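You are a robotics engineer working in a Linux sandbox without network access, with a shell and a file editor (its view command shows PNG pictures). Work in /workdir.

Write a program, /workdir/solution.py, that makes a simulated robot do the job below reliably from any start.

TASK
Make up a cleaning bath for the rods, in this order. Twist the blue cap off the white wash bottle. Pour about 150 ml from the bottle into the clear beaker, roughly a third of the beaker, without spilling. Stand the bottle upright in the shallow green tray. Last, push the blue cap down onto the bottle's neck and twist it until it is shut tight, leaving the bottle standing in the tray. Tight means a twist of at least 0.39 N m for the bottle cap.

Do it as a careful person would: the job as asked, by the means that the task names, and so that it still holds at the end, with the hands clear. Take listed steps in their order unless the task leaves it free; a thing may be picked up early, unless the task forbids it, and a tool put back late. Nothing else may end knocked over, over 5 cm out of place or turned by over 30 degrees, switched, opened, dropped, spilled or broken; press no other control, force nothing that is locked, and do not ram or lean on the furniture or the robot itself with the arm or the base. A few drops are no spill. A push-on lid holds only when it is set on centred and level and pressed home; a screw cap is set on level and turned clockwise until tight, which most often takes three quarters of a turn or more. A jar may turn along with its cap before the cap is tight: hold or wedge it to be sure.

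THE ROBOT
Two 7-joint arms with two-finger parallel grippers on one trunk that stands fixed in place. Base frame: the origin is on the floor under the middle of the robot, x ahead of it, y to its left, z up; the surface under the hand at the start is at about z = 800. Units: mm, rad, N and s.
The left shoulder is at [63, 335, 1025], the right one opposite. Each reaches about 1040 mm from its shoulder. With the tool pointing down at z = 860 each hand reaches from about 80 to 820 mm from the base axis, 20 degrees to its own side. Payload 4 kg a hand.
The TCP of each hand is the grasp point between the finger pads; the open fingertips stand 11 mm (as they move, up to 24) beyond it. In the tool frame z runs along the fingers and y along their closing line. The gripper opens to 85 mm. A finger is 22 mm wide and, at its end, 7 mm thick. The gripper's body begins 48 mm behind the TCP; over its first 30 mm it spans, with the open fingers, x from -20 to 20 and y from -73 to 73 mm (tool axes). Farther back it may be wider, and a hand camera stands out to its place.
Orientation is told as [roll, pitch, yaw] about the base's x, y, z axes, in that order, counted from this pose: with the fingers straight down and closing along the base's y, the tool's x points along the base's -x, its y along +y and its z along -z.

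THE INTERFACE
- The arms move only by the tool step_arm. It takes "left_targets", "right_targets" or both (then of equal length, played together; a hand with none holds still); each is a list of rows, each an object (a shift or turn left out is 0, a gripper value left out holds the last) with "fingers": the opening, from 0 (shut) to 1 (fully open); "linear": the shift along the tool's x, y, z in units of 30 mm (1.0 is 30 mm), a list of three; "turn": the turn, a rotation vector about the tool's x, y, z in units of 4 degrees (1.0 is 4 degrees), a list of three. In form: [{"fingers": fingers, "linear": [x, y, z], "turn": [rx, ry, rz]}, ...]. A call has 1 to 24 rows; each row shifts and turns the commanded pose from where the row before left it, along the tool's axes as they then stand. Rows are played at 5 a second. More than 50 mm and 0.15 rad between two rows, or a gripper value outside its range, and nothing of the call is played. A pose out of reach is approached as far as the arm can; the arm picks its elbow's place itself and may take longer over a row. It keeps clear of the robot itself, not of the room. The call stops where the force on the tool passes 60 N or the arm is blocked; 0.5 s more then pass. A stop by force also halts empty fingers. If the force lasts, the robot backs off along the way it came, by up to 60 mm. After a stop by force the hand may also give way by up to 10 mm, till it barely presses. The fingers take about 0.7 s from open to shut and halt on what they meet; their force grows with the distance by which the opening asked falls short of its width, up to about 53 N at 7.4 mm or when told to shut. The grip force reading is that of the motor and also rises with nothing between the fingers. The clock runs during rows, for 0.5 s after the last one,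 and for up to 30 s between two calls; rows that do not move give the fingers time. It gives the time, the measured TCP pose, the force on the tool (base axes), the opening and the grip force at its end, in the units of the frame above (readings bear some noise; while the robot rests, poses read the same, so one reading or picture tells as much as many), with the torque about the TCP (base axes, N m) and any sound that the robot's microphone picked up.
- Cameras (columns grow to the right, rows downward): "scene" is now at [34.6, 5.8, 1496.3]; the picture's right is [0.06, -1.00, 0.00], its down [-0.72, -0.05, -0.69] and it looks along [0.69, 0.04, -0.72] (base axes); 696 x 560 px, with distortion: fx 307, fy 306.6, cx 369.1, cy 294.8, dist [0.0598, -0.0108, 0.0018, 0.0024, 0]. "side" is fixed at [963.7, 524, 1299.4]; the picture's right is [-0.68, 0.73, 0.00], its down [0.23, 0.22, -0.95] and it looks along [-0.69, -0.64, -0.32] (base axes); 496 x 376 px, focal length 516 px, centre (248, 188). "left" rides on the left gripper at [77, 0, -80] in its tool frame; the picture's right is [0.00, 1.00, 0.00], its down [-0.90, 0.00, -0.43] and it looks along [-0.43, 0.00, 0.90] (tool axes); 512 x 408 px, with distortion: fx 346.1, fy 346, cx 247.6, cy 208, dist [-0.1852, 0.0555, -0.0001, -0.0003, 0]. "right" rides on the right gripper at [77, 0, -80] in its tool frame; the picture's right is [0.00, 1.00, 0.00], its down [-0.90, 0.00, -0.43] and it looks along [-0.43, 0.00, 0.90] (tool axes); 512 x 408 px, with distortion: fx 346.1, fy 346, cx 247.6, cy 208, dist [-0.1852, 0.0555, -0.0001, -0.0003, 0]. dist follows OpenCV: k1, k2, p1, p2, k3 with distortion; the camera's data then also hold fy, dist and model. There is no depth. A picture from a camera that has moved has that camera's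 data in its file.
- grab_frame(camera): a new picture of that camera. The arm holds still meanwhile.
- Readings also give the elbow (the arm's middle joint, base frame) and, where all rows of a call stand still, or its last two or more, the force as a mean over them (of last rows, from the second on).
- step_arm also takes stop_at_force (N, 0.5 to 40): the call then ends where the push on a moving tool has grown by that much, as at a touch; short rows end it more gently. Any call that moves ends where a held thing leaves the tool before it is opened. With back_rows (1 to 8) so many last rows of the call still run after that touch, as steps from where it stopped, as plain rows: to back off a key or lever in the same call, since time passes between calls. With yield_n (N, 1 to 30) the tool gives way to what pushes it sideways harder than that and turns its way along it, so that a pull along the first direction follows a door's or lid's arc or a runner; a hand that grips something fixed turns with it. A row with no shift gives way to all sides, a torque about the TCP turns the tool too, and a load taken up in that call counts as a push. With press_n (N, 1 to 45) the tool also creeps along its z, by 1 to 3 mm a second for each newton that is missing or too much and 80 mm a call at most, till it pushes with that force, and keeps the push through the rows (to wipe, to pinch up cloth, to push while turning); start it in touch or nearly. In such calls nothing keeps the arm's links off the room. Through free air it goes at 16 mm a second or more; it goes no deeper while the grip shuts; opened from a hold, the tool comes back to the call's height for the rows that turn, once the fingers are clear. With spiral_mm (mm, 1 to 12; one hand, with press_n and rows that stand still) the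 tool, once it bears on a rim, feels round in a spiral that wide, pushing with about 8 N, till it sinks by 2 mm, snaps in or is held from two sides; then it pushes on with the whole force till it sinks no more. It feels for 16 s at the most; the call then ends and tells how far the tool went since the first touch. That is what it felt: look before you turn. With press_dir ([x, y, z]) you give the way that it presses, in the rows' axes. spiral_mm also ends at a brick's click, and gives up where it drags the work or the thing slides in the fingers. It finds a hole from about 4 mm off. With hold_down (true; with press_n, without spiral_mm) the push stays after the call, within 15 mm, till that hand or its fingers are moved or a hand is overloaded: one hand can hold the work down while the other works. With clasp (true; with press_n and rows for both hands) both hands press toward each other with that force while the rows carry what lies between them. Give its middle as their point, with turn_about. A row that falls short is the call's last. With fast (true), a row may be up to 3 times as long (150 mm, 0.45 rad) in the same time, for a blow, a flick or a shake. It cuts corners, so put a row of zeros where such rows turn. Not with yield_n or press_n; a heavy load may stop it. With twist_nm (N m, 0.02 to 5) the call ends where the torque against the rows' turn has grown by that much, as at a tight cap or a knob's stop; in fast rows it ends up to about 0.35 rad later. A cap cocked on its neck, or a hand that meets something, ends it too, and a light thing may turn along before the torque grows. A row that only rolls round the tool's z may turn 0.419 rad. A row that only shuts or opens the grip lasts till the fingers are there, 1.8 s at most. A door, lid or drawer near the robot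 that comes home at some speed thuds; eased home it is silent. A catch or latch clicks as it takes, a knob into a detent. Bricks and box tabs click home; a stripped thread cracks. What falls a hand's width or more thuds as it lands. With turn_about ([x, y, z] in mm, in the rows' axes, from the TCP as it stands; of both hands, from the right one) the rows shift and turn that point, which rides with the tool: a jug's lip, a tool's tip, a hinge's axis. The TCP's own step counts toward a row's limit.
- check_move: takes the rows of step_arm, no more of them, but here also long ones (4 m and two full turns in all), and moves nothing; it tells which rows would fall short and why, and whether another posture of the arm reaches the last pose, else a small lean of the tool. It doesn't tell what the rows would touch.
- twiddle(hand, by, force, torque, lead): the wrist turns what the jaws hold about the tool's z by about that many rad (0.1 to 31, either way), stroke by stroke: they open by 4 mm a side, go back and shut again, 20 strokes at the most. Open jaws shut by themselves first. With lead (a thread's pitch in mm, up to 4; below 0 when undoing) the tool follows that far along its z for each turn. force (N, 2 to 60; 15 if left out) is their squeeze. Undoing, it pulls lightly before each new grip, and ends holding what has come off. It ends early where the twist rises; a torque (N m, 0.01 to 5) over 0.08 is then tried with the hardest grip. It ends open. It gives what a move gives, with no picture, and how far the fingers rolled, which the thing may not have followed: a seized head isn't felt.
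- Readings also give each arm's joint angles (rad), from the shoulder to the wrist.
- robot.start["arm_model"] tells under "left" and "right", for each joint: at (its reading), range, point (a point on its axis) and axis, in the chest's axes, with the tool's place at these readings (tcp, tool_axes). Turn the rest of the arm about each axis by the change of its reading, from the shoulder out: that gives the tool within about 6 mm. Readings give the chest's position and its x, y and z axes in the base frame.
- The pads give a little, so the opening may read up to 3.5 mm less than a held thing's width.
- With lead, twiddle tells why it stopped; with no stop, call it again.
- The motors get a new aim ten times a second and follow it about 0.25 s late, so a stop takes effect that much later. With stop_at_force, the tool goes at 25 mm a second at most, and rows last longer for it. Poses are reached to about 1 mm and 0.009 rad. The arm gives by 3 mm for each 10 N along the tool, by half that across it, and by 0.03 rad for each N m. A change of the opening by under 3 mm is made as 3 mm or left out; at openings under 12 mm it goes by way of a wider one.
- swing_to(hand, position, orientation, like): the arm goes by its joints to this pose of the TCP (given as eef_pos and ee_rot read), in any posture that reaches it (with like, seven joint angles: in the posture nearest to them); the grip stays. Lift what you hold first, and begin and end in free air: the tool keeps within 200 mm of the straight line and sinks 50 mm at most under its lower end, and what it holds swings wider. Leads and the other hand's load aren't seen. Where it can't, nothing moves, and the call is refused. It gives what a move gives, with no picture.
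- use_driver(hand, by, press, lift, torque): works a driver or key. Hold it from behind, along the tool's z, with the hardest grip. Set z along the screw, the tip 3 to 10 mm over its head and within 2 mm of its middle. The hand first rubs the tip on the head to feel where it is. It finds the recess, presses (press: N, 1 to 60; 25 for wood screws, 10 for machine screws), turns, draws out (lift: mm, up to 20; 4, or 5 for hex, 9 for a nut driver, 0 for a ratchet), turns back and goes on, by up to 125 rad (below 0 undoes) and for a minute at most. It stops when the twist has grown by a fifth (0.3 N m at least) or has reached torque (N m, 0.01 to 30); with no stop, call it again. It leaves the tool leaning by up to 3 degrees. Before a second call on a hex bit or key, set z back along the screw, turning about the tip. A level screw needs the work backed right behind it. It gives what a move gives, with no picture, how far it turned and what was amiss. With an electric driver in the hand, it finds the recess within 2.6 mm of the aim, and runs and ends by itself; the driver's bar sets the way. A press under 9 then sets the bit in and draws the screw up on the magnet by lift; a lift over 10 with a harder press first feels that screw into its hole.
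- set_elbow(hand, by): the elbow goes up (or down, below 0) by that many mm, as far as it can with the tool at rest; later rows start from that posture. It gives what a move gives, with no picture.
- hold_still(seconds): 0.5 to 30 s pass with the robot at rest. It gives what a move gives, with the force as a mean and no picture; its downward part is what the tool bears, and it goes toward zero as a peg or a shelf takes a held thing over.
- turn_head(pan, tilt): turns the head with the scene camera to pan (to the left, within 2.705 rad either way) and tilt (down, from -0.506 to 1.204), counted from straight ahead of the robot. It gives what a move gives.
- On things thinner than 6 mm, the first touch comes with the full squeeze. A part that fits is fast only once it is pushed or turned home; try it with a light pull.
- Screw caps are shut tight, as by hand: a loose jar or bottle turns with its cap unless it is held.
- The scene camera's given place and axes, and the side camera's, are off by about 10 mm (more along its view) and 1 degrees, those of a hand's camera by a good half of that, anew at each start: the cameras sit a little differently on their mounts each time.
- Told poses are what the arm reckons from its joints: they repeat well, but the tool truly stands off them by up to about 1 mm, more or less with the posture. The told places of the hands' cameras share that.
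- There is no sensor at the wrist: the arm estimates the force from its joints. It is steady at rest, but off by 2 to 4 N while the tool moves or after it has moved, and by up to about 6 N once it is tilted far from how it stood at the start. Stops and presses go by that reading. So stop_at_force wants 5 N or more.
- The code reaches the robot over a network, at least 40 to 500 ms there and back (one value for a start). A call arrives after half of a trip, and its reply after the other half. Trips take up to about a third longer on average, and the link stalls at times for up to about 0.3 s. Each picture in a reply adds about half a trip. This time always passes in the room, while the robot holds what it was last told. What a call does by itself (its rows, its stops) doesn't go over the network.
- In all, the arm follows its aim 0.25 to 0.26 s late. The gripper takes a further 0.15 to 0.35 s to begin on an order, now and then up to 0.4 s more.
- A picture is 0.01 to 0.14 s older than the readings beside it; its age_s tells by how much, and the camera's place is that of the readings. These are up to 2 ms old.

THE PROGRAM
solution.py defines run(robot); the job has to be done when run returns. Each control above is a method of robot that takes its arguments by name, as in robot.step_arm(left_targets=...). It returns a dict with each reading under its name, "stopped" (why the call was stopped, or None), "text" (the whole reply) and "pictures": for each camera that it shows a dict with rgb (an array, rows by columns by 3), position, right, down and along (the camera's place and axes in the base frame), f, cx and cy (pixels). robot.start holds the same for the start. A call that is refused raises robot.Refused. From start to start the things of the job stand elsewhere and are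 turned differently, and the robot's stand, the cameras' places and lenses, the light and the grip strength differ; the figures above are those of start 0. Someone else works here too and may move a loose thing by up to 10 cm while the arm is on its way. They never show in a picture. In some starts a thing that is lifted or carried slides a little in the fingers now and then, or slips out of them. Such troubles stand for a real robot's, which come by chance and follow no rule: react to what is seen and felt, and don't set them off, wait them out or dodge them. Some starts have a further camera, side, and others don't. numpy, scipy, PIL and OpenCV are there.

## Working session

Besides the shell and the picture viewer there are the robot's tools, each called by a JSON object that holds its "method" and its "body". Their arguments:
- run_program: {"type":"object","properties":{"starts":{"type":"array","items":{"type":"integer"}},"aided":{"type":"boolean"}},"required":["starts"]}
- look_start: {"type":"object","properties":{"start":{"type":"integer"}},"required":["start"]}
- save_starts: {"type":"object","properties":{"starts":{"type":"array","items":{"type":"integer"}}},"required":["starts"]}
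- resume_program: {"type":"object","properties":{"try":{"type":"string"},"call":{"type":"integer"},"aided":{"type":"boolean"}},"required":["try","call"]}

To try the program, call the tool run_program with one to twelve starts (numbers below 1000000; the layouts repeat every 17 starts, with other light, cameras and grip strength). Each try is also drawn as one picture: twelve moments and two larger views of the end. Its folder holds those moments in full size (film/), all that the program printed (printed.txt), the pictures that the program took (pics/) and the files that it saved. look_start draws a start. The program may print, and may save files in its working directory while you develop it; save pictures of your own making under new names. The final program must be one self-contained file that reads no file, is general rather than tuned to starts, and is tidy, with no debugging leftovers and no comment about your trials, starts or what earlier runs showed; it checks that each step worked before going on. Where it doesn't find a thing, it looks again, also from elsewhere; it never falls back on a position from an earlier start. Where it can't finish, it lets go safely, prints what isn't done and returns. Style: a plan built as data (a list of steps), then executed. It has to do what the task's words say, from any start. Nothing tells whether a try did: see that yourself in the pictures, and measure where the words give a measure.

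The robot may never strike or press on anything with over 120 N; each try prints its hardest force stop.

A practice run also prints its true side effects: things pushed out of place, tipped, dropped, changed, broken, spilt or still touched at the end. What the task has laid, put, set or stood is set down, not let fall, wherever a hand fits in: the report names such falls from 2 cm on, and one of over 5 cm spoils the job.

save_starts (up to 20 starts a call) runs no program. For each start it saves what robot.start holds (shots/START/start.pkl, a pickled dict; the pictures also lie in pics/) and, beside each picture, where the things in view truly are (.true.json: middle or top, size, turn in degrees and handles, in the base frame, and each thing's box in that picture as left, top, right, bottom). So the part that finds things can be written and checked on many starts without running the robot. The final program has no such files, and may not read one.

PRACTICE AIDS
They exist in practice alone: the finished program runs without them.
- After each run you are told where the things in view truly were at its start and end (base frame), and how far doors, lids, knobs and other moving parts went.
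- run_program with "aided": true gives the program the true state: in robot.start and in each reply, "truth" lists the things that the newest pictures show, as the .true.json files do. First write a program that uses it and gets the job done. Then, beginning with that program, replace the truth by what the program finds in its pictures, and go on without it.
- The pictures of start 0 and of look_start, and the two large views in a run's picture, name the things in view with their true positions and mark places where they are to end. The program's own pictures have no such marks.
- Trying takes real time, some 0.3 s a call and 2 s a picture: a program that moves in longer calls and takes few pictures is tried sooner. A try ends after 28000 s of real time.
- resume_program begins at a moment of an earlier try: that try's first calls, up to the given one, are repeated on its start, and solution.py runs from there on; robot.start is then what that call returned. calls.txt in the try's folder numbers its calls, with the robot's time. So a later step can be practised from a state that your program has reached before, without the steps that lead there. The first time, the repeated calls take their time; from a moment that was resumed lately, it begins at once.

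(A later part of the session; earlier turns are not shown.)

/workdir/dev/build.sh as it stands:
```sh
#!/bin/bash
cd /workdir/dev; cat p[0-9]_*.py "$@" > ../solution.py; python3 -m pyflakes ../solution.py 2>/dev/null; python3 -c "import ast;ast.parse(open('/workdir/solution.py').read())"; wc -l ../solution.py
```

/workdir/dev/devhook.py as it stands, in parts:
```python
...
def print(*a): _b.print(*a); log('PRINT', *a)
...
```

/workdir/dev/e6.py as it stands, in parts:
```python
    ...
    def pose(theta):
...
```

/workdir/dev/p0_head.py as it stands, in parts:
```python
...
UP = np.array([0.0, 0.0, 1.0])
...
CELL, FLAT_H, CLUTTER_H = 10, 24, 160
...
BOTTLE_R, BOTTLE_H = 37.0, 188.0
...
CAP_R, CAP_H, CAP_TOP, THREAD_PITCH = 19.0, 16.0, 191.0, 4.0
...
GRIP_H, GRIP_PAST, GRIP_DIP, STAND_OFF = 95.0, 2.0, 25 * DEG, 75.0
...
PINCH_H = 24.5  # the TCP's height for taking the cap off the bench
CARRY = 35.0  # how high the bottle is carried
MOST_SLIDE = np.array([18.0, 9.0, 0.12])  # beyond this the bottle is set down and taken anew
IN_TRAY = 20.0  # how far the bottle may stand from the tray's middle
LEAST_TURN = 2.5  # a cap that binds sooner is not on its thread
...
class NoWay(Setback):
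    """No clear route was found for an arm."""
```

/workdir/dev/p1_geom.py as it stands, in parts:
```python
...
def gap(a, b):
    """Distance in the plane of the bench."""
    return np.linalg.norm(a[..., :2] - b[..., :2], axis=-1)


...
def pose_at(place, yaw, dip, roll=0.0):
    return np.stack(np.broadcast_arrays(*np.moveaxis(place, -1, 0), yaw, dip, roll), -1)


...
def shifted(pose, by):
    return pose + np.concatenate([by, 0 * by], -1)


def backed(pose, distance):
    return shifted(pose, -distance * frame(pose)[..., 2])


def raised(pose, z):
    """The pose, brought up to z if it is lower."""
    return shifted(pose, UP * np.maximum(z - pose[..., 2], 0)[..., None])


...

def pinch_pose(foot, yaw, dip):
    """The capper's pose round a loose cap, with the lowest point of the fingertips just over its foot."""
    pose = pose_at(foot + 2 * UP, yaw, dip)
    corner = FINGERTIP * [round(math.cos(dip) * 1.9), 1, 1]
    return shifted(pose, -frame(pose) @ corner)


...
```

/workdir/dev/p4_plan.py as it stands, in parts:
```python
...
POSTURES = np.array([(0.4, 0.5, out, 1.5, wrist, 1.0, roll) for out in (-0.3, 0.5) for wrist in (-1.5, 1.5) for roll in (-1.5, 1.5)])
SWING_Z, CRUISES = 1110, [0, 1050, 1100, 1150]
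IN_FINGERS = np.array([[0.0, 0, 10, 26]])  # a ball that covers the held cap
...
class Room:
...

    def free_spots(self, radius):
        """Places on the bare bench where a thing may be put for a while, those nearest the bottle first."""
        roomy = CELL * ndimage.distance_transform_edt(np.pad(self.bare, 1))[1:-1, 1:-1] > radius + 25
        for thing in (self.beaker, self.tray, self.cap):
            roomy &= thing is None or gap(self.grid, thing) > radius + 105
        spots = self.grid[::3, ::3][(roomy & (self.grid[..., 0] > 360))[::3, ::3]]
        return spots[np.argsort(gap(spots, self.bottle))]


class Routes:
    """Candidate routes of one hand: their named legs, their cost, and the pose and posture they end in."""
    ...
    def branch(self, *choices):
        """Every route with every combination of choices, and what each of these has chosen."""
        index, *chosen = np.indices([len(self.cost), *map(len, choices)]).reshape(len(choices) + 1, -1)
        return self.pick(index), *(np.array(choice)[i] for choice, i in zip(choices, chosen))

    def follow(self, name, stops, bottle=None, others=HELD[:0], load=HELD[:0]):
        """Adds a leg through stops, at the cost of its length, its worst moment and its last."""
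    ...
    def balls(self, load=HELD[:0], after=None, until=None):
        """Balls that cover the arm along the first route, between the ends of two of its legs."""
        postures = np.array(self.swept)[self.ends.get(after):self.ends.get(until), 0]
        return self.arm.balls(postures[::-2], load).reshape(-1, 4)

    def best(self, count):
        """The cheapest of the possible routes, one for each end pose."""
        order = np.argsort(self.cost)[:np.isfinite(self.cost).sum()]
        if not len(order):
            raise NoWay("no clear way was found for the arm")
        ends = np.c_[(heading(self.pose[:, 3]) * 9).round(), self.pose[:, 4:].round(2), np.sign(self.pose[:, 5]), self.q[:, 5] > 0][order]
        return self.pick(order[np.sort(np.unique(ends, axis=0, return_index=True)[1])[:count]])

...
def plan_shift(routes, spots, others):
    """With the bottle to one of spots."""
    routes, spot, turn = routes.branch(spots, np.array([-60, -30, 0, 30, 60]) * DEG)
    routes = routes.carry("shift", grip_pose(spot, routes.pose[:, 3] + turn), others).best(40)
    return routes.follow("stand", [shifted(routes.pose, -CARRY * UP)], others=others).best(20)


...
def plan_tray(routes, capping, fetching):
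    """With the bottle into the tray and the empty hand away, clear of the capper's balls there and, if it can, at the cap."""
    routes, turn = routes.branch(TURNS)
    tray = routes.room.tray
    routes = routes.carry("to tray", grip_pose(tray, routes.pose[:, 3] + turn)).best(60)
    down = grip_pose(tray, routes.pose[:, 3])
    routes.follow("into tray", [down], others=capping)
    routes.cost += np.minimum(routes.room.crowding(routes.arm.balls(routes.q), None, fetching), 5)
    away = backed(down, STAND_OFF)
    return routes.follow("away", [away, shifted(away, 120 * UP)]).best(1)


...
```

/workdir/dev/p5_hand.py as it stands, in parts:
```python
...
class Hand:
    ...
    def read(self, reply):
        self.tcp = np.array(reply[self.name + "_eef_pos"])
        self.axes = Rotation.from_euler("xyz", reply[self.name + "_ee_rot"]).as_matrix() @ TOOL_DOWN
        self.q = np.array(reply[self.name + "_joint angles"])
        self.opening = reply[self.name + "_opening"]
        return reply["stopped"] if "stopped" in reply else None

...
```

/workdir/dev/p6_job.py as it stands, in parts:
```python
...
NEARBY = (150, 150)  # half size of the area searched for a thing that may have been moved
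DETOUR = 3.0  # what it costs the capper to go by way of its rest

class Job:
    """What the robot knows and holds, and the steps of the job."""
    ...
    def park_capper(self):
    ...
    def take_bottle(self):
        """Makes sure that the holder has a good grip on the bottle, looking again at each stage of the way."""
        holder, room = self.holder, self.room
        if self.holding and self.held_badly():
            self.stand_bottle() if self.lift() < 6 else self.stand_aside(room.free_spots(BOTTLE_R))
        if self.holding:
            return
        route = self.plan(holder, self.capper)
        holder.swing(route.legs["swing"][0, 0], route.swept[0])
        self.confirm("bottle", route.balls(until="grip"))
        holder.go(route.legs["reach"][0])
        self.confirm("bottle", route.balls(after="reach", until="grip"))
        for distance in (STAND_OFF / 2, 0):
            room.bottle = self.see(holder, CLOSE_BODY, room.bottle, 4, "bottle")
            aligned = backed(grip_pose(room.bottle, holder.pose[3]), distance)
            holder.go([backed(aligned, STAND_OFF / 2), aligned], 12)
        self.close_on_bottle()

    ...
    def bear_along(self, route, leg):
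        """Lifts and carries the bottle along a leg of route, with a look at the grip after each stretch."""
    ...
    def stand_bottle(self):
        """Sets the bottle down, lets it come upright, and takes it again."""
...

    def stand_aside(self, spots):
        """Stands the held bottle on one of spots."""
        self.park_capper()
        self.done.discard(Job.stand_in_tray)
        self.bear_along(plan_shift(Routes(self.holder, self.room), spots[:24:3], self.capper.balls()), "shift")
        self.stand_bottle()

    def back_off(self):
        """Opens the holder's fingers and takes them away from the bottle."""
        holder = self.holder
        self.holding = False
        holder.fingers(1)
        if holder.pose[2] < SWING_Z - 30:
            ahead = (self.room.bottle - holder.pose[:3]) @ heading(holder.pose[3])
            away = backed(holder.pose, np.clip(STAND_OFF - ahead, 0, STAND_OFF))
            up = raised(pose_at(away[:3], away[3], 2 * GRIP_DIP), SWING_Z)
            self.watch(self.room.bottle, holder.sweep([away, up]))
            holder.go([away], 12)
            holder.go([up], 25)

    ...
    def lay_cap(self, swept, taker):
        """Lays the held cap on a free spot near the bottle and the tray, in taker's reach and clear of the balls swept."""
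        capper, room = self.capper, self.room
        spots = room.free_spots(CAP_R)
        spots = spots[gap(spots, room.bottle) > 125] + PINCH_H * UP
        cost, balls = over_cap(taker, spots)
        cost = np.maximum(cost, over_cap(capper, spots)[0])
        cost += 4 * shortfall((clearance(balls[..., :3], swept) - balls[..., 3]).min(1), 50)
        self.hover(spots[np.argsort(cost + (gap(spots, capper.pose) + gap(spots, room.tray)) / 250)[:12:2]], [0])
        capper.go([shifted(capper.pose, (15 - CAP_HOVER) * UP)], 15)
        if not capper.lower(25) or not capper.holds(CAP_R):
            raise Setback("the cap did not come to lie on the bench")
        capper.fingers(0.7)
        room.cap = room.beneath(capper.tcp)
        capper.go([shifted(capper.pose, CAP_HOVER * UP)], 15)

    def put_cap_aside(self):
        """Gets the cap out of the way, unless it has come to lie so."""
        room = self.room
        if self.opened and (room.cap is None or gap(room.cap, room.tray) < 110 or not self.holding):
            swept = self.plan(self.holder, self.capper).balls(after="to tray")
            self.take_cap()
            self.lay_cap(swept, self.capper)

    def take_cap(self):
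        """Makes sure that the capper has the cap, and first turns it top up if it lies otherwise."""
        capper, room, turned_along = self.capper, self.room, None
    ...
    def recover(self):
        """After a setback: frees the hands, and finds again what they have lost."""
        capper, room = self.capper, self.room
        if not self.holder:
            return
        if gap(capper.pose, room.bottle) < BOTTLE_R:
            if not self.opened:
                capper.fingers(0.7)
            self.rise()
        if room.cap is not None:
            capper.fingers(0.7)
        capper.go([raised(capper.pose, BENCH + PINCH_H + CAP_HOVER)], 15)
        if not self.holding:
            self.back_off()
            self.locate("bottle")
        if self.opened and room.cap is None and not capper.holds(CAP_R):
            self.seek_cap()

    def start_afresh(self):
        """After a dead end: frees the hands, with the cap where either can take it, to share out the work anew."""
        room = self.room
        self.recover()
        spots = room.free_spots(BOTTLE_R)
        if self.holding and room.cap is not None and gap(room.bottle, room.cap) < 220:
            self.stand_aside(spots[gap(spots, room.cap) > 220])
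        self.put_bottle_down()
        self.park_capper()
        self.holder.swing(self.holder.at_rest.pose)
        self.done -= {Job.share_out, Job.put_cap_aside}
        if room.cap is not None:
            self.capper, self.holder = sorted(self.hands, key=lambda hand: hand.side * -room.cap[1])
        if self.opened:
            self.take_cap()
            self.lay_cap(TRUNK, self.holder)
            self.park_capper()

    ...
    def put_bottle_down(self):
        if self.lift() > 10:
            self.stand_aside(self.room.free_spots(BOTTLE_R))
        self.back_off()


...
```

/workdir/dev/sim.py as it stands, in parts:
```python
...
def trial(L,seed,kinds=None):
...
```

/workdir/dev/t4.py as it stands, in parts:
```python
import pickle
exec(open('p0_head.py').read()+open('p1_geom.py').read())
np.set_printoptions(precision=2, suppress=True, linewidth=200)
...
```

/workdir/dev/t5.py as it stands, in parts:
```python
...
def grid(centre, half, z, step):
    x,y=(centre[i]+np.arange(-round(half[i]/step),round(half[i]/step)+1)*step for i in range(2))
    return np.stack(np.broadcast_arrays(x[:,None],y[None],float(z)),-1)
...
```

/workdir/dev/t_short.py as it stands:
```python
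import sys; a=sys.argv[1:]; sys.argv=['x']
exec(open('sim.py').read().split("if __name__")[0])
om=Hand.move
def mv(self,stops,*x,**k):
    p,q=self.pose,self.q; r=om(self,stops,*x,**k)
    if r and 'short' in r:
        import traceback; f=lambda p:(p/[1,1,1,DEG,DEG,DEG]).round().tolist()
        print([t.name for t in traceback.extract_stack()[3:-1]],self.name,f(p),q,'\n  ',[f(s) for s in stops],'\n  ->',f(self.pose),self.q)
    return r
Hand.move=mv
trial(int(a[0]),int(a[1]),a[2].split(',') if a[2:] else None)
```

```bash
cd /workdir/dev; python3 - <<'EOF'
s=open('t_short.py').read()
s=s.replace("trial(int","""oa=attempt
def attempt(job,name,action):
    def act(j):
        try: action(j)
        except NoWay:
            import traceback; print('  NOWAY',[f'{t.name}:{t.lineno}' for t in traceback.extract_tb(sys.exc_info()[2])[1:]],'holder',j.holder.name,j.holder.pose[:3].round(),'capper',j.capper.pose[:3].round(),'b',j.room.bottle[:2].round(),'bk',j.room.beaker[:2].round(),'t',j.room.tray[:2].round(),'cap',j.room.cap); raise
    return oa(job,name,act)
trial(int""")
open('t_short.py','w').write(s)
EOF
(for a in "7 2" "11 7"; do python3 t_short.py $a | cut -c1-330 | head -3; done) > /tmp/a.txt & (for a in "10 12" "6 4"; do python3 t_short.py $a | cut -c1-330 | head -5; done) > /tmp/b.txt; wait; cat /tmp/a.txt /tmp/b.txt
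```

```text
  NOWAY ['seat_cap:350', 'take_cap:423', 'hover:293', 'steer:87'] holder right [ 375. -158.  904.] capper [ 409.  109. 1131.] b [ 376. -159.] bk [594. -86.] t [ 376. -159.] cap [542.53 -24.37 800.  ]
  NOWAY ['start_afresh:561', 'take_cap:423', 'hover:293', 'steer:87'] holder left [ 456.  328. 1110.] capper [ 448. -188. 1131.] b [ 510. -250.] bk [594. -86.] t [ 376. -159.] cap [542.53 -24.37 800.  ]
  NOWAY ['start_afresh:561', 'take_cap:423', 'hover:293', 'steer:87'] holder left [ 456.  328. 1110.] capper [ 448. -188. 1131.] b [ 510. -250.] bk [594. -86.] t [ 376. -159.] cap [542.53 -24.37 800.  ]
  NOWAY ['seat_cap:350', 'take_cap:423', 'hover:293', 'steer:87'] holder left [ 560. -177.  904.] capper [ 390. -234. 1131.] b [ 561. -175.] bk [740.  40.] t [ 561. -175.] cap [484.97 -69.79 800.  ]
  NOWAY ['stand_in_tray:284', 'bring:236', 'take_bottle:196', 'plan:150', 'plan_take:151', 'best:110'] holder left [ 456.  328. 1110.] capper [ 390. -100.  880.] b [ 420. -280.] bk [740.  40.] t [ 561. -175.] cap [ 390. -100.  800.]
  NOWAY ['stand_in_tray:284', 'bring:236', 'take_bottle:196', 'plan:150', 'plan_take:151', 'best:110'] holder left [ 456.  328. 1110.] capper [ 390. -100.  880.] b [ 420. -280.] bk [740.  40.] t [ 561. -175.] cap [ 390. -100.  800.]
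  NOWAY ['seat_cap:350', 'take_cap:423', 'hover:293', 'steer:87'] holder left [ 370. -184.  904.] capper [ 440. -336. 1131.] b [ 371. -182.] bk [310.   6.] t [ 371. -182.] cap [ 488.82 -153.62  800.  ]
  NOWAY ['stand_in_tray:284', 'bring:236', 'take_bottle:198', 'confirm:139', 'locate:126', 'watch:117', 'steer:87'] holder left [ 493. -323. 1110.] capper [ 570. -160.  880.] b [ 540. -370.] bk [310.   6.] t [ 371. -182.] cap [ 570. -160.  800.]
  NOWAY ['start_afresh:550', 'recover:543', 'locate:126', 'watch:117', 'steer:87'] holder left [ 493. -323. 1110.] capper [ 570. -160.  886.] b [ 540. -370.] bk [310.   6.] t [ 371. -182.] cap [ 570. -160.  800.]
  NOWAY ['start_afresh:550', 'recover:543', 'locate:126', 'watch:117', 'steer:87'] holder left [ 493. -323. 1110.] capper [ 570. -160.  886.] b [ 540. -370.] bk [310.   6.] t [ 371. -182.] cap [ 570. -160.  800.]
  NOWAY ['start_afresh:550', 'recover:543', 'locate:126', 'watch:117', 'steer:87'] holder left [ 493. -323. 1110.] capper [ 570. -160.  886.] b [ 540. -370.] bk [310.   6.] t [ 371. -182.] cap [ 570. -160.  800.]
  NOWAY ['seat_cap:350', 'take_cap:432', 'turn_over:449', 'steer:87'] holder left [ 351. -145.  904.] capper [ 508. -224.  886.] b [ 353. -144.] bk [472.  63.] t [ 353. -144.] cap [ 508.3  -224.48  800.  ]
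['attempt', 'attempt', 'act', 'start_afresh', 'put_bottle_down', 'back_off', 'go'] left [633.0, 47.0, 927.0, 240.0, 25.0, 0.0] [-0.03  1.35 -0.44  0.46 -0.62  1.8  -1.23] 
   [[633.0, 47.0, 1110.0, 240.0, 50.0, 0.0]] 
  -> [622.0, 5.0, 1026.0, 243.0, 41.0, 0.0] [ 0.21  1.25 -0.32  0.03 -0.49  2.04 -1.71]
['attempt', 'attempt', 'act', 'recover', 'back_off', 'go'] left [622.0, 5.0, 1026.0, 243.0, 41.0, 0.0] [ 0.21  1.26 -0.32  0.03 -0.5   2.04 -1.71] 
```

```bash
cd /workdir/dev; python3 - <<'EOF'
def rep(a,b):
    global s
    assert s.count(a)==1,(s.count(a),a)
    s=s.replace(a,b)
s=open('p1_geom.py').read()
rep('''def pinch_pose(''','''def retreat(pose, distance=STAND_OFF):
    """The stops by which the holder leaves the bottle: back, then up."""
    away = backed(pose, distance)
    return [away, raised(pose_at(away[..., :3], away[..., 3], 2 * GRIP_DIP), SWING_Z)]


def pinch_pose(''')
open('p1_geom.py','w').write(s)
s=open('p0_head.py').read()
rep('''CARRY = 35.0  # how high the bottle is carried
''','''CARRY = 35.0  # how high the bottle is carried
SWING_Z = 1110.0  # above this a hand swings clear of all that stands on the bench
''')
open('p0_head.py','w').write(s)
s=open('p4_plan.py').read()
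rep("SWING_Z, CRUISES = 1110, [0, 1050, 1100, 1150]","CRUISES = [0, 1050, 1100, 1150]")
rep('''    away = backed(down, STAND_OFF)
    return routes.follow("away", [away, shifted(away, 120 * UP)]).best(1)''','''    return routes.follow("away", retreat(down)).best(1)''')
rep('''        index, *chosen = np.indices(''','''        if not all(map(len, choices)):
            raise NoWay("no free place was found on the bench")
        index, *chosen = np.indices(''')
rep('''    def free_spots(self, radius):
        """Places on the bare bench where a thing may be put for a while, those nearest the bottle first."""
        roomy = CELL * ndimage.distance_transform_edt(np.pad(self.bare, 1))[1:-1, 1:-1] > radius + 25
        for thing in (self.beaker, self.tray, self.cap):
            roomy &= thing is None or gap(self.grid, thing) > radius + 105
        spots = self.grid[::3, ::3][(roomy & (self.grid[..., 0] > 360))[::3, ::3]]
''','''    def free_spots(self, radius, shunned=None, berth=0):
        """Places on the bare bench where a thing may be put for a while, those nearest the bottle first."""
        roomy = CELL * ndimage.distance_transform_edt(np.pad(self.bare, 1))[1:-1, 1:-1] > radius + 25
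        for thing, distance in [(thing, radius + 105) for thing in (self.beaker, self.tray, self.cap)] + [(shunned, berth)]:
            roomy &= thing is None or gap(self.grid, thing) > distance
        spots = self.grid[::3, ::3][(roomy & (self.grid[..., 0] > 360))[::3, ::3]]
        if not len(spots):
            raise NoWay("no free place was found on the bench")
''')
open('p4_plan.py','w').write(s)
s=open('p6_job.py').read()
rep('''            away = backed(holder.pose, np.clip(STAND_OFF - ahead, 0, STAND_OFF))
            up = raised(pose_at(away[:3], away[3], 2 * GRIP_DIP), SWING_Z)
''','''            away, up = retreat(holder.pose, np.clip(STAND_OFF - ahead, 0, STAND_OFF))
''')
rep('''    def stand_aside(self, spots):
        """Stands the held bottle on one of spots."""
        self.park_capper()
        self.done.discard(Job.stand_in_tray)
        self.bear_along(plan_shift(Routes(self.holder, self.room), spots[:24:3], self.capper.balls()), "shift")
        self.stand_bottle()
''','''    def stand_aside(self, berth=0):
        """Stands the held bottle on a free spot, at least berth from the loose cap."""
        self.park_capper()
        spots = self.room.free_spots(BOTTLE_R, self.room.cap, berth)
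        routes = plan_shift(Routes(self.holder, self.room), spots[:36:3], self.capper.balls())
        self.done.discard(Job.stand_in_tray)
        self.bear_along(routes.follow("away", retreat(routes.pose)).best(1), "shift")
        self.stand_bottle()
''')
rep("else self.stand_aside(room.free_spots(BOTTLE_R))","else self.stand_aside()")
rep("            self.stand_aside(self.room.free_spots(BOTTLE_R))\n","            self.stand_aside()\n")
rep('''        self.recover()
        spots = room.free_spots(BOTTLE_R)
        if self.holding and room.cap is not None and gap(room.bottle, room.cap) < 220:
            self.stand_aside(spots[gap(spots, room.cap) > 220])
''','''        if not self.holder:
            return
        with contextlib.suppress(NoWay):
            self.recover()
        if self.holding and room.cap is not None and gap(room.bottle, room.cap) < CAP_BERTH:
            self.stand_aside(CAP_BERTH)
''')
rep('''        spots = room.free_spots(CAP_R)
        spots = spots[gap(spots, room.bottle) > 125] + PINCH_H * UP
''','''        spots = room.free_spots(CAP_R, room.bottle, 125) + PINCH_H * UP
''')
rep('''            self.lay_cap(swept, self.capper)
''','''            self.lay_cap(swept, self.capper)
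        if not self.holding:
            self.park_capper()
''')
rep('''DETOUR = 3.0''','''CAP_BERTH = 220.0  # from so far off the bottle is in no hand's way to the loose cap
DETOUR = 3.0''')
open('p6_job.py','w').write(s)
EOF
V=0 timeout 570 python3 sim.py all 0 | cut -c1-200; for a in "11 7" "10 12" ; do python3 sim.py $a | cut -c1-400 & done; wait;  python3 sim.py 6 4 | cut -c1-400
```

```text
1 0 ok 16s arms-5 beaker13 bottle-4 sight1.00 
0 0 ok 20s arms-6 beaker13 bottle-4 sight1.00 
2 0 ok 17s arms-6 beaker13 bottle-4 sight1.00 
3 0 ok 18s arms-6 beaker13 bottle-4 sight1.00 
4 0 ok 17s arms-6 beaker13 bottle-4 sight1.00 
5 0 ok 15s arms-5 beaker13 bottle-4 sight1.00 
6 0 ok 12s arms-7 beaker13 bottle-4 sight1.00 
7 0 ok 14s arms-5 beaker13 bottle-4 sight1.00 
8 0 ok 10s arms-7 beaker13 bottle-4 sight1.00 
9 0 ok 9s arms-5 beaker13 bottle-4 sight1.00 
10 0 ok 14s arms-6 beaker13 bottle-4 sight1.00 
11 0 ok 16s arms-6 beaker13 bottle-4 sight1.00 
12 0 ok 15s arms-6 beaker13 bottle-4 sight1.00 
13 0 ok 14s arms-6 beaker13 bottle-4 sight1.00 
14 0 ok 15s arms-6 beaker13 bottle-4 sight1.00 
15 0 ok 14s arms-6 beaker13 bottle-4 sight1.00 
16 0 ok 16s arms-6 beaker13 bottle-4 sight1.00 
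10 12 ok 15s arms-7 beaker13 bottle-4 sight1.00 
11 7 ok 20s arms-6 beaker13 bottle-4 sight1.00 
6 4 FAIL 29s arms11 beaker-13 bottle-4 sight1.00 moved beaker [69. 34.] | !! near beaker left -12 call 22 | > 'pour': beaker has been moved | cap falls [684. 151. 800.] 1 | > 'push ': left held thing left tool | > 'push ': noway capper | > 'push ': noway capper | > 'share out work between hands': noway capper | > 'share out work between hands': noway capper | > 'share out work between hands': nowa
```

```bash
cd /workdir/dev; ./build.sh devhook.py
```

```text
1648 ../solution.py
```

{"method": "run_program", "body": {"starts": [50,46,123457,777001,40404,911223,5555,262144], "aided": true}}

```text
start 50: the program ran to its end; ended at 385 s after 185 calls; force stops 0; side effects: none; picture: runs/026_start50/film.png
truly, at the start (base frame, mm): tool wash bottle middle [728.0, -99.0, 894.0], turned 175.0 degrees; cleaning beaker middle [626.0, 108.0, 855.0], turned -48.0 degrees; green rod tray top [530.0, -162.0, 804.0], turned -162.0 degrees; oil felt tin middle [456.0, 130.0, 808.0], turned 180.0 degrees; felt oiling block middle [466.0, 250.0, 812.0], turned -165.0 degrees; bench brush middle [517.0, 347.0, 822.0], turned -160.0 degrees; rubber stamp middle [300.0, 400.0, 839.0], turned -100.0 degrees; carbide rod blank middle [335.0, -426.0, 894.0], turned 180.0 degrees; carbide rod blank middle [419.0, -426.0, 894.0], turned 180.0 degrees; bottle cap middle [728.0, -99.0, 983.0], turned 175.0 degrees; carbide rod blank middle [335.0, -468.0, 894.0], turned -110.0 degrees; green rod tray middle [530.0, -162.0, 808.0], turned -162.0 degrees; wiping cloth middle [708.0, 291.0, 801.0], its own corners [[784.0, 386.0, 802.0], [619.0, 368.0, 801.0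], [634.0, 202.0, 801.0], [800.0, 220.0, 801.0]], 100% lying open
truly, at the end (base frame, mm): tool wash bottle middle [534.0, -162.0, 903.0], turned 160.0 degrees; cleaning beaker middle [626.0, 108.0, 855.0], turned -48.0 degrees; green rod tray top [530.0, -162.0, 804.0], turned -162.0 degrees; green rod tray middle [530.0, -162.0, 808.0], turned -162.0 degrees; carbide rod blank middle [419.0, -426.0, 894.0], turned 180.0 degrees; bottle cap middle [509.0, -342.0, 808.0], turned 57.0 degrees; carbide rod blank middle [335.0, -426.0, 894.0], turned 180.0 degrees; steel setting block middle [682.0, -282.0, 811.0], turned 180.0 degrees; carbide rod blank middle [335.0, -468.0, 894.0], turned -110.0 degrees; oil felt tin middle [456.0, 130.0, 808.0], turned 180.0 degrees; aluminium rod pallet middle [382.0, -468.0, 833.0], turned 180.0 degrees; carbide rod blank middle [335.0, -510.0, 894.0], turned -40.0 degrees
truly, parts that move: station power selector turns from 0 (shut) to 60 (open) degrees: 60 at the start, 60 to 60 on the way, 60 at the end; ink pad lid turns from 0 (shut) to 180 (open) degrees: 180 at the start, 180 to 180 on the way, 180 at the end; reset button slides from 0 (shut) to 4 (open) mm: -0 at the start, -0 to -0 on the way, -0 at the end; demagnetiser lid turns from 0 (shut) to 105 (open) degrees: -0 at the start, -0 to -0 on the way, -0 at the end; demag button slides from 0 (shut) to 4 (open) mm: -0 at the start, -0 to -0 on the way, -0 at the end; stop button slides from 0 (shut) to 4 (open) mm: -0 at the start, -0 to -0 on the way, -0 at the end; blow button slides from 0 (shut) to 4 (open) mm: -0 at the start, -0 to -0 on the way, -0 at the end; station emergency stop slides from 0 (shut) to 6 (open) mm: 0 at the start, 0 to 0 on the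 way, 0 at the end
Setback in 'push the cap onto the neck': it found no way there; nothing moved
Setback in 'push the cap onto the neck': it found no way there; nothing moved
Setback in 'push the cap onto the neck': it found no way there; nothing moved
Setback in 'push the cap onto the neck': it found no way there; nothing moved
Setback in 'push the cap onto the neck': it found no way there; nothing moved
Setback in 'push the cap onto the neck': it found no way there; nothing moved
Not done: push the cap onto the neck; twist the cap tight; take the hands clear

start 46: the program ran to its end; ended at 355 s after 183 calls; force stops 0; side effects: none; picture: runs/026_start46/film.png
truly, at the start (base frame, mm): tool wash bottle middle [629.0, -154.0, 894.0], turned 175.0 degrees; cleaning beaker middle [685.0, 138.0, 855.0], turned -93.0 degrees; green rod tray top [342.0, -149.0, 804.0], turned -172.0 degrees; bottle cap middle [629.0, -154.0, 983.0], turned 175.0 degrees; oil felt tin middle [330.0, 75.0, 808.0], turned -180.0 degrees; felt oiling block middle [340.0, 195.0, 812.0], turned -165.0 degrees; carbide rod blank middle [385.0, -376.0, 894.0], turned -180.0 degrees; carbide rod blank middle [385.0, -418.0, 894.0], turned -110.0 degrees; carbide rod blank middle [469.0, -376.0, 894.0], turned -180.0 degrees; green rod tray middle [342.0, -149.0, 808.0], turned -172.0 degrees; carbide rod blank middle [385.0, -460.0, 894.0], turned -40.0 degrees; bench brush middle [567.0, 397.0, 822.0], turned -160.0 degrees; ruby tipped master pin middle [325.0, -450.0, 852.0], turned -180.0 degrees; aluminium rod pallet middle [432.0, -418.0, 833.0], turned -180.0 degrees
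truly, at the end (base frame, mm): tool wash bottle middle [344.0, -149.0, 903.0], turned 147.0 degrees; cleaning beaker middle [685.0, 138.0, 855.0], turned -93.0 degrees; green rod tray top [342.0, -149.0, 804.0], turned -172.0 degrees; bottle cap middle [344.0, -149.0, 992.0], turned -152.0 degrees; green rod tray middle [342.0, -149.0, 808.0], turned -172.0 degrees; carbide rod blank middle [385.0, -376.0, 894.0], turned -180.0 degrees; oil felt tin middle [330.0, 75.0, 808.0], turned -180.0 degrees; carbide rod blank middle [385.0, -418.0, 894.0], turned -110.0 degrees; carbide rod blank middle [469.0, -376.0, 894.0], turned -180.0 degrees; carbide rod blank middle [385.0, -460.0, 894.0], turned -40.0 degrees; ruby tipped master pin middle [325.0, -450.0, 852.0], turned -180.0 degrees; aluminium rod pallet middle [432.0, -418.0, 833.0], turned -180.0 degrees; felt oiling block middle [340.0, 195.0, 812.0], turned -165.0 degrees; master pin stand middle [325.0, -450.0, 820.0], turned -180.0 degrees
truly, parts that move: station power selector turns from 0 (shut) to 60 (open) degrees: 60 at the start, 60 to 60 on the way, 60 at the end; ink pad lid turns from 0 (shut) to 180 (open) degrees: 180 at the start, 180 to 180 on the way, 180 at the end; demagnetiser lid turns from 0 (shut) to 105 (open) degrees: -0 at the start, -0 to -0 on the way, -0 at the end; reset button slides from 0 (shut) to 4 (open) mm: -0 at the start, -0 to -0 on the way, -0 at the end; demag button slides from 0 (shut) to 4 (open) mm: -0 at the start, -0 to -0 on the way, -0 at the end; blow button slides from 0 (shut) to 4 (open) mm: -0 at the start, -0 to -0 on the way, -0 at the end; stop button slides from 0 (shut) to 4 (open) mm: -0 at the start, -0 to -0 on the way, -0 at the end
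Done, with about 159 ml in the beaker.

start 123457: the program ran to its end; ended at 385 s after 200 calls; force stops 0; side effects: none; picture: runs/026_start123457/film.png
truly, at the start (base frame, mm): tool wash bottle middle [788.0, -75.0, 894.0], turned -36.0 degrees; cleaning beaker middle [656.0, 110.0, 855.0], turned -143.0 degrees; green rod tray top [562.0, -111.0, 804.0], turned 112.0 degrees; oil felt tin middle [376.0, 180.0, 808.0], turned 180.0 degrees; felt oiling block middle [386.0, 300.0, 812.0], turned -165.0 degrees; carbide rod blank middle [385.0, -376.0, 894.0], turned 180.0 degrees; carbide rod blank middle [469.0, -377.0, 894.0], turned 180.0 degrees; carbide rod blank middle [385.0, -418.0, 894.0], turned -110.0 degrees; bench brush middle [567.0, 397.0, 822.0], turned -160.0 degrees; green rod tray middle [562.0, -111.0, 808.0], turned 112.0 degrees; carbide rod blank middle [385.0, -460.0, 894.0], turned -40.0 degrees; bottle cap middle [788.0, -75.0, 983.0], turned -36.0 degrees; rubber stamp middle [350.0, 450.0, 839.0], turned -100.0 degrees; aluminium rod pallet middle [432.0, -419.0, 833.0], turned 180.0 degrees
truly, at the end (base frame, mm): tool wash bottle middle [565.0, -112.0, 903.0], turned -38.0 degrees; cleaning beaker middle [656.0, 110.0, 855.0], turned -143.0 degrees; green rod tray top [562.0, -111.0, 804.0], turned 112.0 degrees; bottle cap middle [565.0, -112.0, 992.0], turned -125.0 degrees; green rod tray middle [562.0, -111.0, 808.0], turned 112.0 degrees; carbide rod blank middle [385.0, -376.0, 894.0], turned 180.0 degrees; carbide rod blank middle [385.0, -418.0, 894.0], turned -110.0 degrees; carbide rod blank middle [469.0, -377.0, 894.0], turned 180.0 degrees; carbide rod blank middle [385.0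, -460.0, 894.0], turned -40.0 degrees; ruby tipped master pin middle [325.0, -450.0, 852.0], turned 180.0 degrees; aluminium rod pallet middle [432.0, -419.0, 833.0], turned 180.0 degrees; steel setting block middle [732.0, -232.0, 811.0], turned 180.0 degrees; master pin stand middle [325.0, -450.0, 820.0], turned 180.0 degrees; machine hatch door middle [340.0, -746.0, 1366.0], slid to 0.0 (shut 0.0, open 370.0); oil felt tin middle [376.0, 180.0, 808.0], turned 180.0 degrees
truly, parts that move: station power selector turns from 0 (shut) to 60 (open) degrees: 60 at the start, 60 to 60 on the way, 60 at the end; demagnetiser lid turns from 0 (shut) to 105 (open) degrees: -0 at the start, -0 to -0 on the way, -0 at the end; station emergency stop slides from 0 (shut) to 6 (open) mm: 0 at the start, 0 to 0 on the way, 0 at the end; reset button slides from 0 (shut) to 4 (open) mm: -0 at the start, -0 to -0 on the way, -0 at the end; demag button slides from 0 (shut) to 4 (open) mm: -0 at the start, -0 to -0 on the way, -0 at the end; stop button slides from 0 (shut) to 4 (open) mm: -0 at the start, -0 to -0 on the way, -0 at the end; blow button slides from 0 (shut) to 4 (open) mm: -0 at the start, -0 to -0 on the way, -0 at the end; ink pad lid turns from 0 (shut) to 180 (open) degrees: 180 at the start, 180 to 180 on the way, 180 at the end
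Done, with about 155 ml in the beaker.

start 777001: the program ran to its end; ended at 394 s after 242 calls; force stops 0; side effects: none; picture: runs/026_start777001/film.png
truly, at the start (base frame, mm): tool wash bottle middle [728.0, -99.0, 894.0], turned 175.0 degrees; cleaning beaker middle [626.0, 108.0, 855.0], turned -48.0 degrees; green rod tray top [530.0, -162.0, 804.0], turned -162.0 degrees; carbide rod blank middle [419.0, -426.0, 894.0], turned -180.0 degrees; oil felt tin middle [456.0, 130.0, 808.0], turned -180.0 degrees; carbide rod blank middle [335.0, -426.0, 894.0], turned -180.0 degrees; felt oiling block middle [466.0, 250.0, 812.0], turned -165.0 degrees; carbide rod blank middle [335.0, -468.0, 894.0], turned -110.0 degrees; bench brush middle [517.0, 347.0, 822.0], turned -160.0 degrees; carbide rod blank middle [335.0, -510.0, 894.0], turned -40.0 degrees; aluminium rod pallet middle [382.0, -468.0, 833.0], turned -180.0 degrees; green rod tray middle [530.0, -162.0, 808.0], turned -162.0 degrees; rubber stamp middle [300.0, 400.0, 839.0], turned -100.0 degrees; bottle cap middle [728.0, -99.0, 983.0], turned 175.0 degrees; ruby tipped master pin middle [275.0, -500.0, 852.0], turned -180.0 degrees; master pin stand middle [275.0, -500.0, 820.0], turned -180.0 degrees
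truly, at the end (base frame, mm): tool wash bottle middle [531.0, -164.0, 903.0], turned -178.0 degrees; cleaning beaker middle [626.0, 108.0, 855.0], turned -48.0 degrees; green rod tray top [531.0, -162.0, 804.0], turned -162.0 degrees; bottle cap middle [531.0, -164.0, 992.0], turned 13.0 degrees; carbide rod blank middle [419.0, -426.0, 894.0], turned -180.0 degrees; carbide rod blank middle [335.0, -426.0, 894.0], turned -180.0 degrees; carbide rod blank middle [335.0, -468.0, 894.0], turned -110.0 degrees; green rod tray middle [531.0, -162.0, 808.0], turned -162.0 degrees; carbide rod blank middle [335.0, -510.0, 894.0], turned -40.0 degrees; aluminium rod pallet middle [382.0, -468.0, 833.0], turned -180.0 degrees; ruby tipped master pin middle [275.0, -500.0, 852.0], turned -180.0 degrees; steel setting block middle [682.0, -282.0, 811.0], turned -180.0 degrees; master pin stand middle [275.0, -500.0, 820.0], turned -180.0 degrees; oil felt tin middle [456.0, 130.0, 808.0], turned -180.0 degrees
truly, parts that move: station power selector turns from 0 (shut) to 60 (open) degrees: 60 at the start, 60 to 60 on the way, 60 at the end; ink pad lid turns from 0 (shut) to 180 (open) degrees: 180 at the start, 180 to 180 on the way, 180 at the end; reset button slides from 0 (shut) to 4 (open) mm: -0 at the start, -0 to -0 on the way, -0 at the end; demag button slides from 0 (shut) to 4 (open) mm: -0 at the start, -0 to -0 on the way, -0 at the end; demagnetiser lid turns from 0 (shut) to 105 (open) degrees: -0 at the start, -0 to -0 on the way, -0 at the end; stop button slides from 0 (shut) to 4 (open) mm: -0 at the start, -0 to -0 on the way, -0 at the end; blow button slides from 0 (shut) to 4 (open) mm: -0 at the start, -0 to -0 on the way, -0 at the end; station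 emergency stop slides from 0 (shut) to 6 (open) mm: 0 at the start, 0 to 0 on the way, 0 at the end
Done, with about 136 ml in the beaker.

start 40404: the program ran to its end; ended at 377 s after 185 calls; force stops 0; side effects: none; picture: runs/026_start40404/film.png
truly, at the start (base frame, mm): tool wash bottle middle [629.0, -154.0, 894.0], turned 175.0 degrees; cleaning beaker middle [685.0, 138.0, 855.0], turned -93.0 degrees; green rod tray top [342.0, -149.0, 804.0], turned -172.0 degrees; carbide rod blank middle [385.0, -376.0, 894.0], turned -180.0 degrees; bottle cap middle [629.0, -154.0, 983.0], turned 175.0 degrees; carbide rod blank middle [469.0, -376.0, 894.0], turned -180.0 degrees; carbide rod blank middle [385.0, -418.0, 894.0], turned -110.0 degrees; carbide rod blank middle [385.0, -460.0, 894.0], turned -40.0 degrees; oil felt tin middle [330.0, 75.0, 808.0], turned -180.0 degrees; felt oiling block middle [340.0, 195.0, 812.0], turned -165.0 degrees; aluminium rod pallet middle [432.0, -418.0, 833.0], turned -180.0 degrees; green rod tray middle [342.0, -149.0, 808.0], turned -172.0 degrees; ruby tipped master pin middle [325.0, -450.0, 852.0], turned -180.0 degrees; master pin stand middle [325.0, -450.0, 820.0], turned -180.0 degrees
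truly, at the end (base frame, mm): tool wash bottle middle [342.0, -154.0, 903.0], turned 146.0 degrees; cleaning beaker middle [685.0, 138.0, 855.0], turned -93.0 degrees; green rod tray top [342.0, -149.0, 804.0], turned -172.0 degrees; bottle cap middle [342.0, -154.0, 992.0], turned 177.0 degrees; green rod tray middle [342.0, -149.0, 808.0], turned -172.0 degrees; carbide rod blank middle [385.0, -376.0, 894.0], turned -180.0 degrees; oil felt tin middle [330.0, 75.0, 808.0], turned -180.0 degrees; carbide rod blank middle [385.0, -418.0, 894.0], turned -110.0 degrees; carbide rod blank middle [469.0, -376.0, 894.0], turned -180.0 degrees; carbide rod blank middle [385.0, -460.0, 894.0], turned -40.0 degrees; aluminium rod pallet middle [432.0, -418.0, 833.0], turned -180.0 degrees; ruby tipped master pin middle [325.0, -450.0, 852.0], turned -180.0 degrees; felt oiling block middle [340.0, 195.0, 812.0], turned -165.0 degrees; master pin stand middle [325.0, -450.0, 820.0], turned -180.0 degrees
truly, parts that move: station power selector turns from 0 (shut) to 60 (open) degrees: 60 at the start, 60 to 60 on the way, 60 at the end; ink pad lid turns from 0 (shut) to 180 (open) degrees: 180 at the start, 180 to 180 on the way, 180 at the end; demagnetiser lid turns from 0 (shut) to 105 (open) degrees: -0 at the start, -0 to -0 on the way, -0 at the end; reset button slides from 0 (shut) to 4 (open) mm: -0 at the start, -0 to -0 on the way, -0 at the end; demag button slides from 0 (shut) to 4 (open) mm: -0 at the start, -0 to -0 on the way, -0 at the end; blow button slides from 0 (shut) to 4 (open) mm: -0 at the start, -0 to -0 on the way, -0 at the end; stop button slides from 0 (shut) to 4 (open) mm: -0 at the start, -0 to -0 on the way, -0 at the end
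Done, with about 163 ml in the beaker.

start 911223: the program ran to its end; ended at 457 s after 275 calls; force stops 0; side effects: none; picture: runs/026_start911223/film.png
truly, at the start (base frame, mm): tool wash bottle middle [527.0, -92.0, 894.0], turned 88.0 degrees; cleaning beaker middle [403.0, 30.0, 855.0], turned 76.0 degrees; green rod tray top [351.0, -143.0, 804.0], turned -37.0 degrees; bottle cap middle [527.0, -92.0, 983.0], turned 88.0 degrees; carbide rod blank middle [285.0, -376.0, 894.0], turned 180.0 degrees; carbide rod blank middle [369.0, -376.0, 894.0], turned 180.0 degrees; carbide rod blank middle [285.0, -418.0, 894.0], turned -110.0 degrees; oil felt tin middle [230.0, 81.0, 808.0], turned 180.0 degrees; green rod tray middle [351.0, -143.0, 808.0], turned -37.0 degrees; felt oiling block middle [240.0, 201.0, 812.0], turned -165.0 degrees; carbide rod blank middle [285.0, -460.0, 894.0], turned -40.0 degrees; aluminium rod pallet middle [332.0, -418.0, 833.0], turned 180.0 degrees
truly, at the end (base frame, mm): tool wash bottle middle [354.0, -143.0, 903.0], turned 135.0 degrees; cleaning beaker middle [403.0, 30.0, 855.0], turned 76.0 degrees; green rod tray top [351.0, -143.0, 804.0], turned -37.0 degrees; bottle cap middle [354.0, -143.0, 992.0], turned 92.0 degrees; carbide rod blank middle [369.0, -376.0, 894.0], turned 180.0 degrees; carbide rod blank middle [285.0, -376.0, 894.0], turned 180.0 degrees; green rod tray middle [351.0, -143.0, 808.0], turned -37.0 degrees; carbide rod blank middle [285.0, -418.0, 894.0], turned -110.0 degrees; aluminium rod pallet middle [332.0, -418.0, 833.0], turned 180.0 degrees; carbide rod blank middle [285.0, -460.0, 894.0], turned -40.0 degrees; steel setting block middle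 [632.0, -232.0, 811.0], turned 180.0 degrees; ruby tipped master pin middle [225.0, -450.0, 852.0], turned 180.0 degrees; master pin stand middle [225.0, -450.0, 820.0], turned 180.0 degrees; oil felt tin middle [230.0, 81.0, 808.0], turned 180.0 degrees
truly, parts that move: station power selector turns from 0 (shut) to 60 (open) degrees: 60 at the start, 60 to 60 on the way, 60 at the end; demag button slides from 0 (shut) to 4 (open) mm: -0 at the start, -0 to -0 on the way, -0 at the end; reset button slides from 0 (shut) to 4 (open) mm: -0 at the start, -0 to -0 on the way, -0 at the end; blow button slides from 0 (shut) to 4 (open) mm: -0 at the start, -0 to -0 on the way, -0 at the end; demagnetiser lid turns from 0 (shut) to 105 (open) degrees: -0 at the start, -0 to -0 on the way, -0 at the end; station emergency stop slides from 0 (shut) to 6 (open) mm: 0 at the start, 0 to 0 on the way, 0 at the end; ink pad lid turns from 0 (shut) to 180 (open) degrees: 180 at the start, 180 to 180 on the way, 180 at the end
Setback in 'twist the cap off the bottle': the bottle has been moved
Setback in 'twist the cap off the bottle': the bottle does not show where it should
Setback in 'twist the cap off the bottle': the bottle does not show where it should
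Setback in 'twist the cap off the bottle': the bottle has slid in the fingers
Done, with about 153 ml in the beaker.

start 5555: the program ran to its end; ended at 320 s after 183 calls; force stops 0; side effects: none; picture: runs/026_start5555/film.png
truly, at the start (base frame, mm): tool wash bottle middle [571.0, -189.0, 894.0], turned -16.0 degrees; cleaning beaker middle [670.0, 70.0, 855.0], turned 24.0 degrees; green rod tray top [406.0, -41.0, 804.0], turned 100.0 degrees; bottle cap middle [571.0, -189.0, 983.0], turned -16.0 degrees; carbide rod blank middle [335.0, -376.0, 894.0], turned 180.0 degrees; carbide rod blank middle [419.0, -376.0, 894.0], turned 180.0 degrees; carbide rod blank middle [335.0, -418.0, 894.0], turned -110.0 degrees; carbide rod blank middle [335.0, -460.0, 894.0], turned -40.0 degrees; aluminium rod pallet middle [382.0, -418.0, 833.0], turned 180.0 degrees; ruby tipped master pin middle [275.0, -450.0, 852.0], turned 180.0 degrees; master pin stand middle [275.0, -450.0, 820.0], turned 180.0 degrees; oil felt tin middle [312.0, 180.0, 808.0], turned 180.0 degrees; green rod tray middle [406.0, -41.0, 808.0], turned 100.0 degrees; felt oiling block middle [322.0, 300.0, 812.0], turned -165.0 degrees
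truly, at the end (base frame, mm): tool wash bottle middle [406.0, -41.0, 903.0], turned -31.0 degrees; cleaning beaker middle [670.0, 70.0, 855.0], turned 24.0 degrees; green rod tray top [406.0, -41.0, 804.0], turned 100.0 degrees; bottle cap middle [406.0, -41.0, 993.0], turned -163.0 degrees; carbide rod blank middle [419.0, -376.0, 894.0], turned 180.0 degrees; carbide rod blank middle [335.0, -376.0, 894.0], turned 180.0 degrees; green rod tray middle [406.0, -41.0, 808.0], turned 100.0 degrees; carbide rod blank middle [335.0, -418.0, 894.0], turned -110.0 degrees; carbide rod blank middle [335.0, -460.0, 894.0], turned -40.0 degrees; aluminium rod pallet middle [382.0, -418.0, 833.0], turned 180.0 degrees; oil felt tin middle [312.0, 180.0, 808.0], turned 180.0 degrees; ruby tipped master pin middle [275.0, -450.0, 852.0], turned 180.0 degrees; master pin stand middle [275.0, -450.0, 820.0], turned 180.0 degrees; felt oiling block middle [322.0, 300.0, 812.0], turned -165.0 degrees; steel setting block middle [682.0, -232.0, 811.0], turned 180.0 degrees
truly, parts that move: station power selector turns from 0 (shut) to 60 (open) degrees: 60 at the start, 60 to 60 on the way, 60 at the end; demag button slides from 0 (shut) to 4 (open) mm: -0 at the start, -0 to -0 on the way, -0 at the end; demagnetiser lid turns from 0 (shut) to 105 (open) degrees: -0 at the start, -0 to -0 on the way, -0 at the end; reset button slides from 0 (shut) to 4 (open) mm: -0 at the start, -0 to -0 on the way, -0 at the end; stop button slides from 0 (shut) to 4 (open) mm: -0 at the start, -0 to -0 on the way, -0 at the end; blow button slides from 0 (shut) to 4 (open) mm: -0 at the start, -0 to -0 on the way, -0 at the end
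Done, with about 155 ml in the beaker.

start 262144: the program ran to its end; ended at 423 s after 204 calls; force stops 0; side effects: none; picture: runs/026_start262144/film.png
truly, at the start (base frame, mm): tool wash bottle middle [648.0, -81.0, 894.0], turned 159.0 degrees; cleaning beaker middle [546.0, 144.0, 855.0], turned -66.0 degrees; green rod tray top [298.0, -152.0, 804.0], turned -157.0 degrees; carbide rod blank middle [419.0, -376.0, 894.0], turned -180.0 degrees; carbide rod blank middle [335.0, -376.0, 894.0], turned -180.0 degrees; bottle cap middle [648.0, -81.0, 983.0], turned 159.0 degrees; carbide rod blank middle [335.0, -418.0, 894.0], turned -110.0 degrees; felt oiling block middle [290.0, 145.0, 812.0], turned -165.0 degrees; carbide rod blank middle [335.0, -460.0, 894.0], turned -40.0 degrees; aluminium rod pallet middle [382.0, -418.0, 833.0], turned -180.0 degrees; green rod tray middle [298.0, -152.0, 808.0], turned -157.0 degrees; oil felt tin middle [280.0, 25.0, 808.0], turned -180.0 degrees; ruby tipped master pin middle [275.0, -450.0, 852.0], turned -180.0 degrees; bench brush middle [517.0, 397.0, 822.0], turned -160.0 degrees; master pin stand middle [275.0, -450.0, 820.0], turned -180.0 degrees; steel setting block middle [682.0, -232.0, 811.0], turned -180.0 degrees
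truly, at the end (base frame, mm): tool wash bottle middle [298.0, -154.0, 903.0], turned -142.0 degrees; cleaning beaker middle [546.0, 144.0, 855.0], turned -66.0 degrees; green rod tray top [298.0, -152.0, 804.0], turned -157.0 degrees; bottle cap middle [298.0, -154.0, 992.0], turned -110.0 degrees; carbide rod blank middle [335.0, -376.0, 894.0], turned -180.0 degrees; carbide rod blank middle [419.0, -376.0, 894.0], turned -180.0 degrees; carbide rod blank middle [335.0, -418.0, 894.0], turned -110.0 degrees; green rod tray middle [298.0, -152.0, 808.0], turned -157.0 degrees; carbide rod blank middle [335.0, -460.0, 894.0], turned -40.0 degrees; aluminium rod pallet middle [382.0, -418.0, 833.0], turned -180.0 degrees; ruby tipped master pin middle [275.0, -450.0, 852.0], turned -180.0 degrees; oil felt tin middle [280.0, 25.0, 808.0], turned -180.0 degrees; master pin stand middle [275.0, -450.0, 820.0], turned -180.0 degrees; felt oiling block middle [290.0, 145.0, 812.0], turned -165.0 degrees
truly, parts that move: station power selector turns from 0 (shut) to 60 (open) degrees: 60 at the start, 60 to 60 on the way, 60 at the end; demag button slides from 0 (shut) to 4 (open) mm: -0 at the start, -0 to -0 on the way, -0 at the end; reset button slides from 0 (shut) to 4 (open) mm: -0 at the start, -0 to -0 on the way, -0 at the end; ink pad lid turns from 0 (shut) to 180 (open) degrees: 180 at the start, 180 to 180 on the way, 180 at the end; demagnetiser lid turns from 0 (shut) to 105 (open) degrees: -0 at the start, -0 to -0 on the way, -0 at the end; stop button slides from 0 (shut) to 4 (open) mm: -0 at the start, -0 to -0 on the way, -0 at the end; blow button slides from 0 (shut) to 4 (open) mm: -0 at the start, -0 to -0 on the way, -0 at the end; station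 emergency stop slides from 0 (shut) to 6 (open) mm: 0 at the start, 0 to 0 on the way, 0 at the end
Done, with about 163 ml in the beaker.
```

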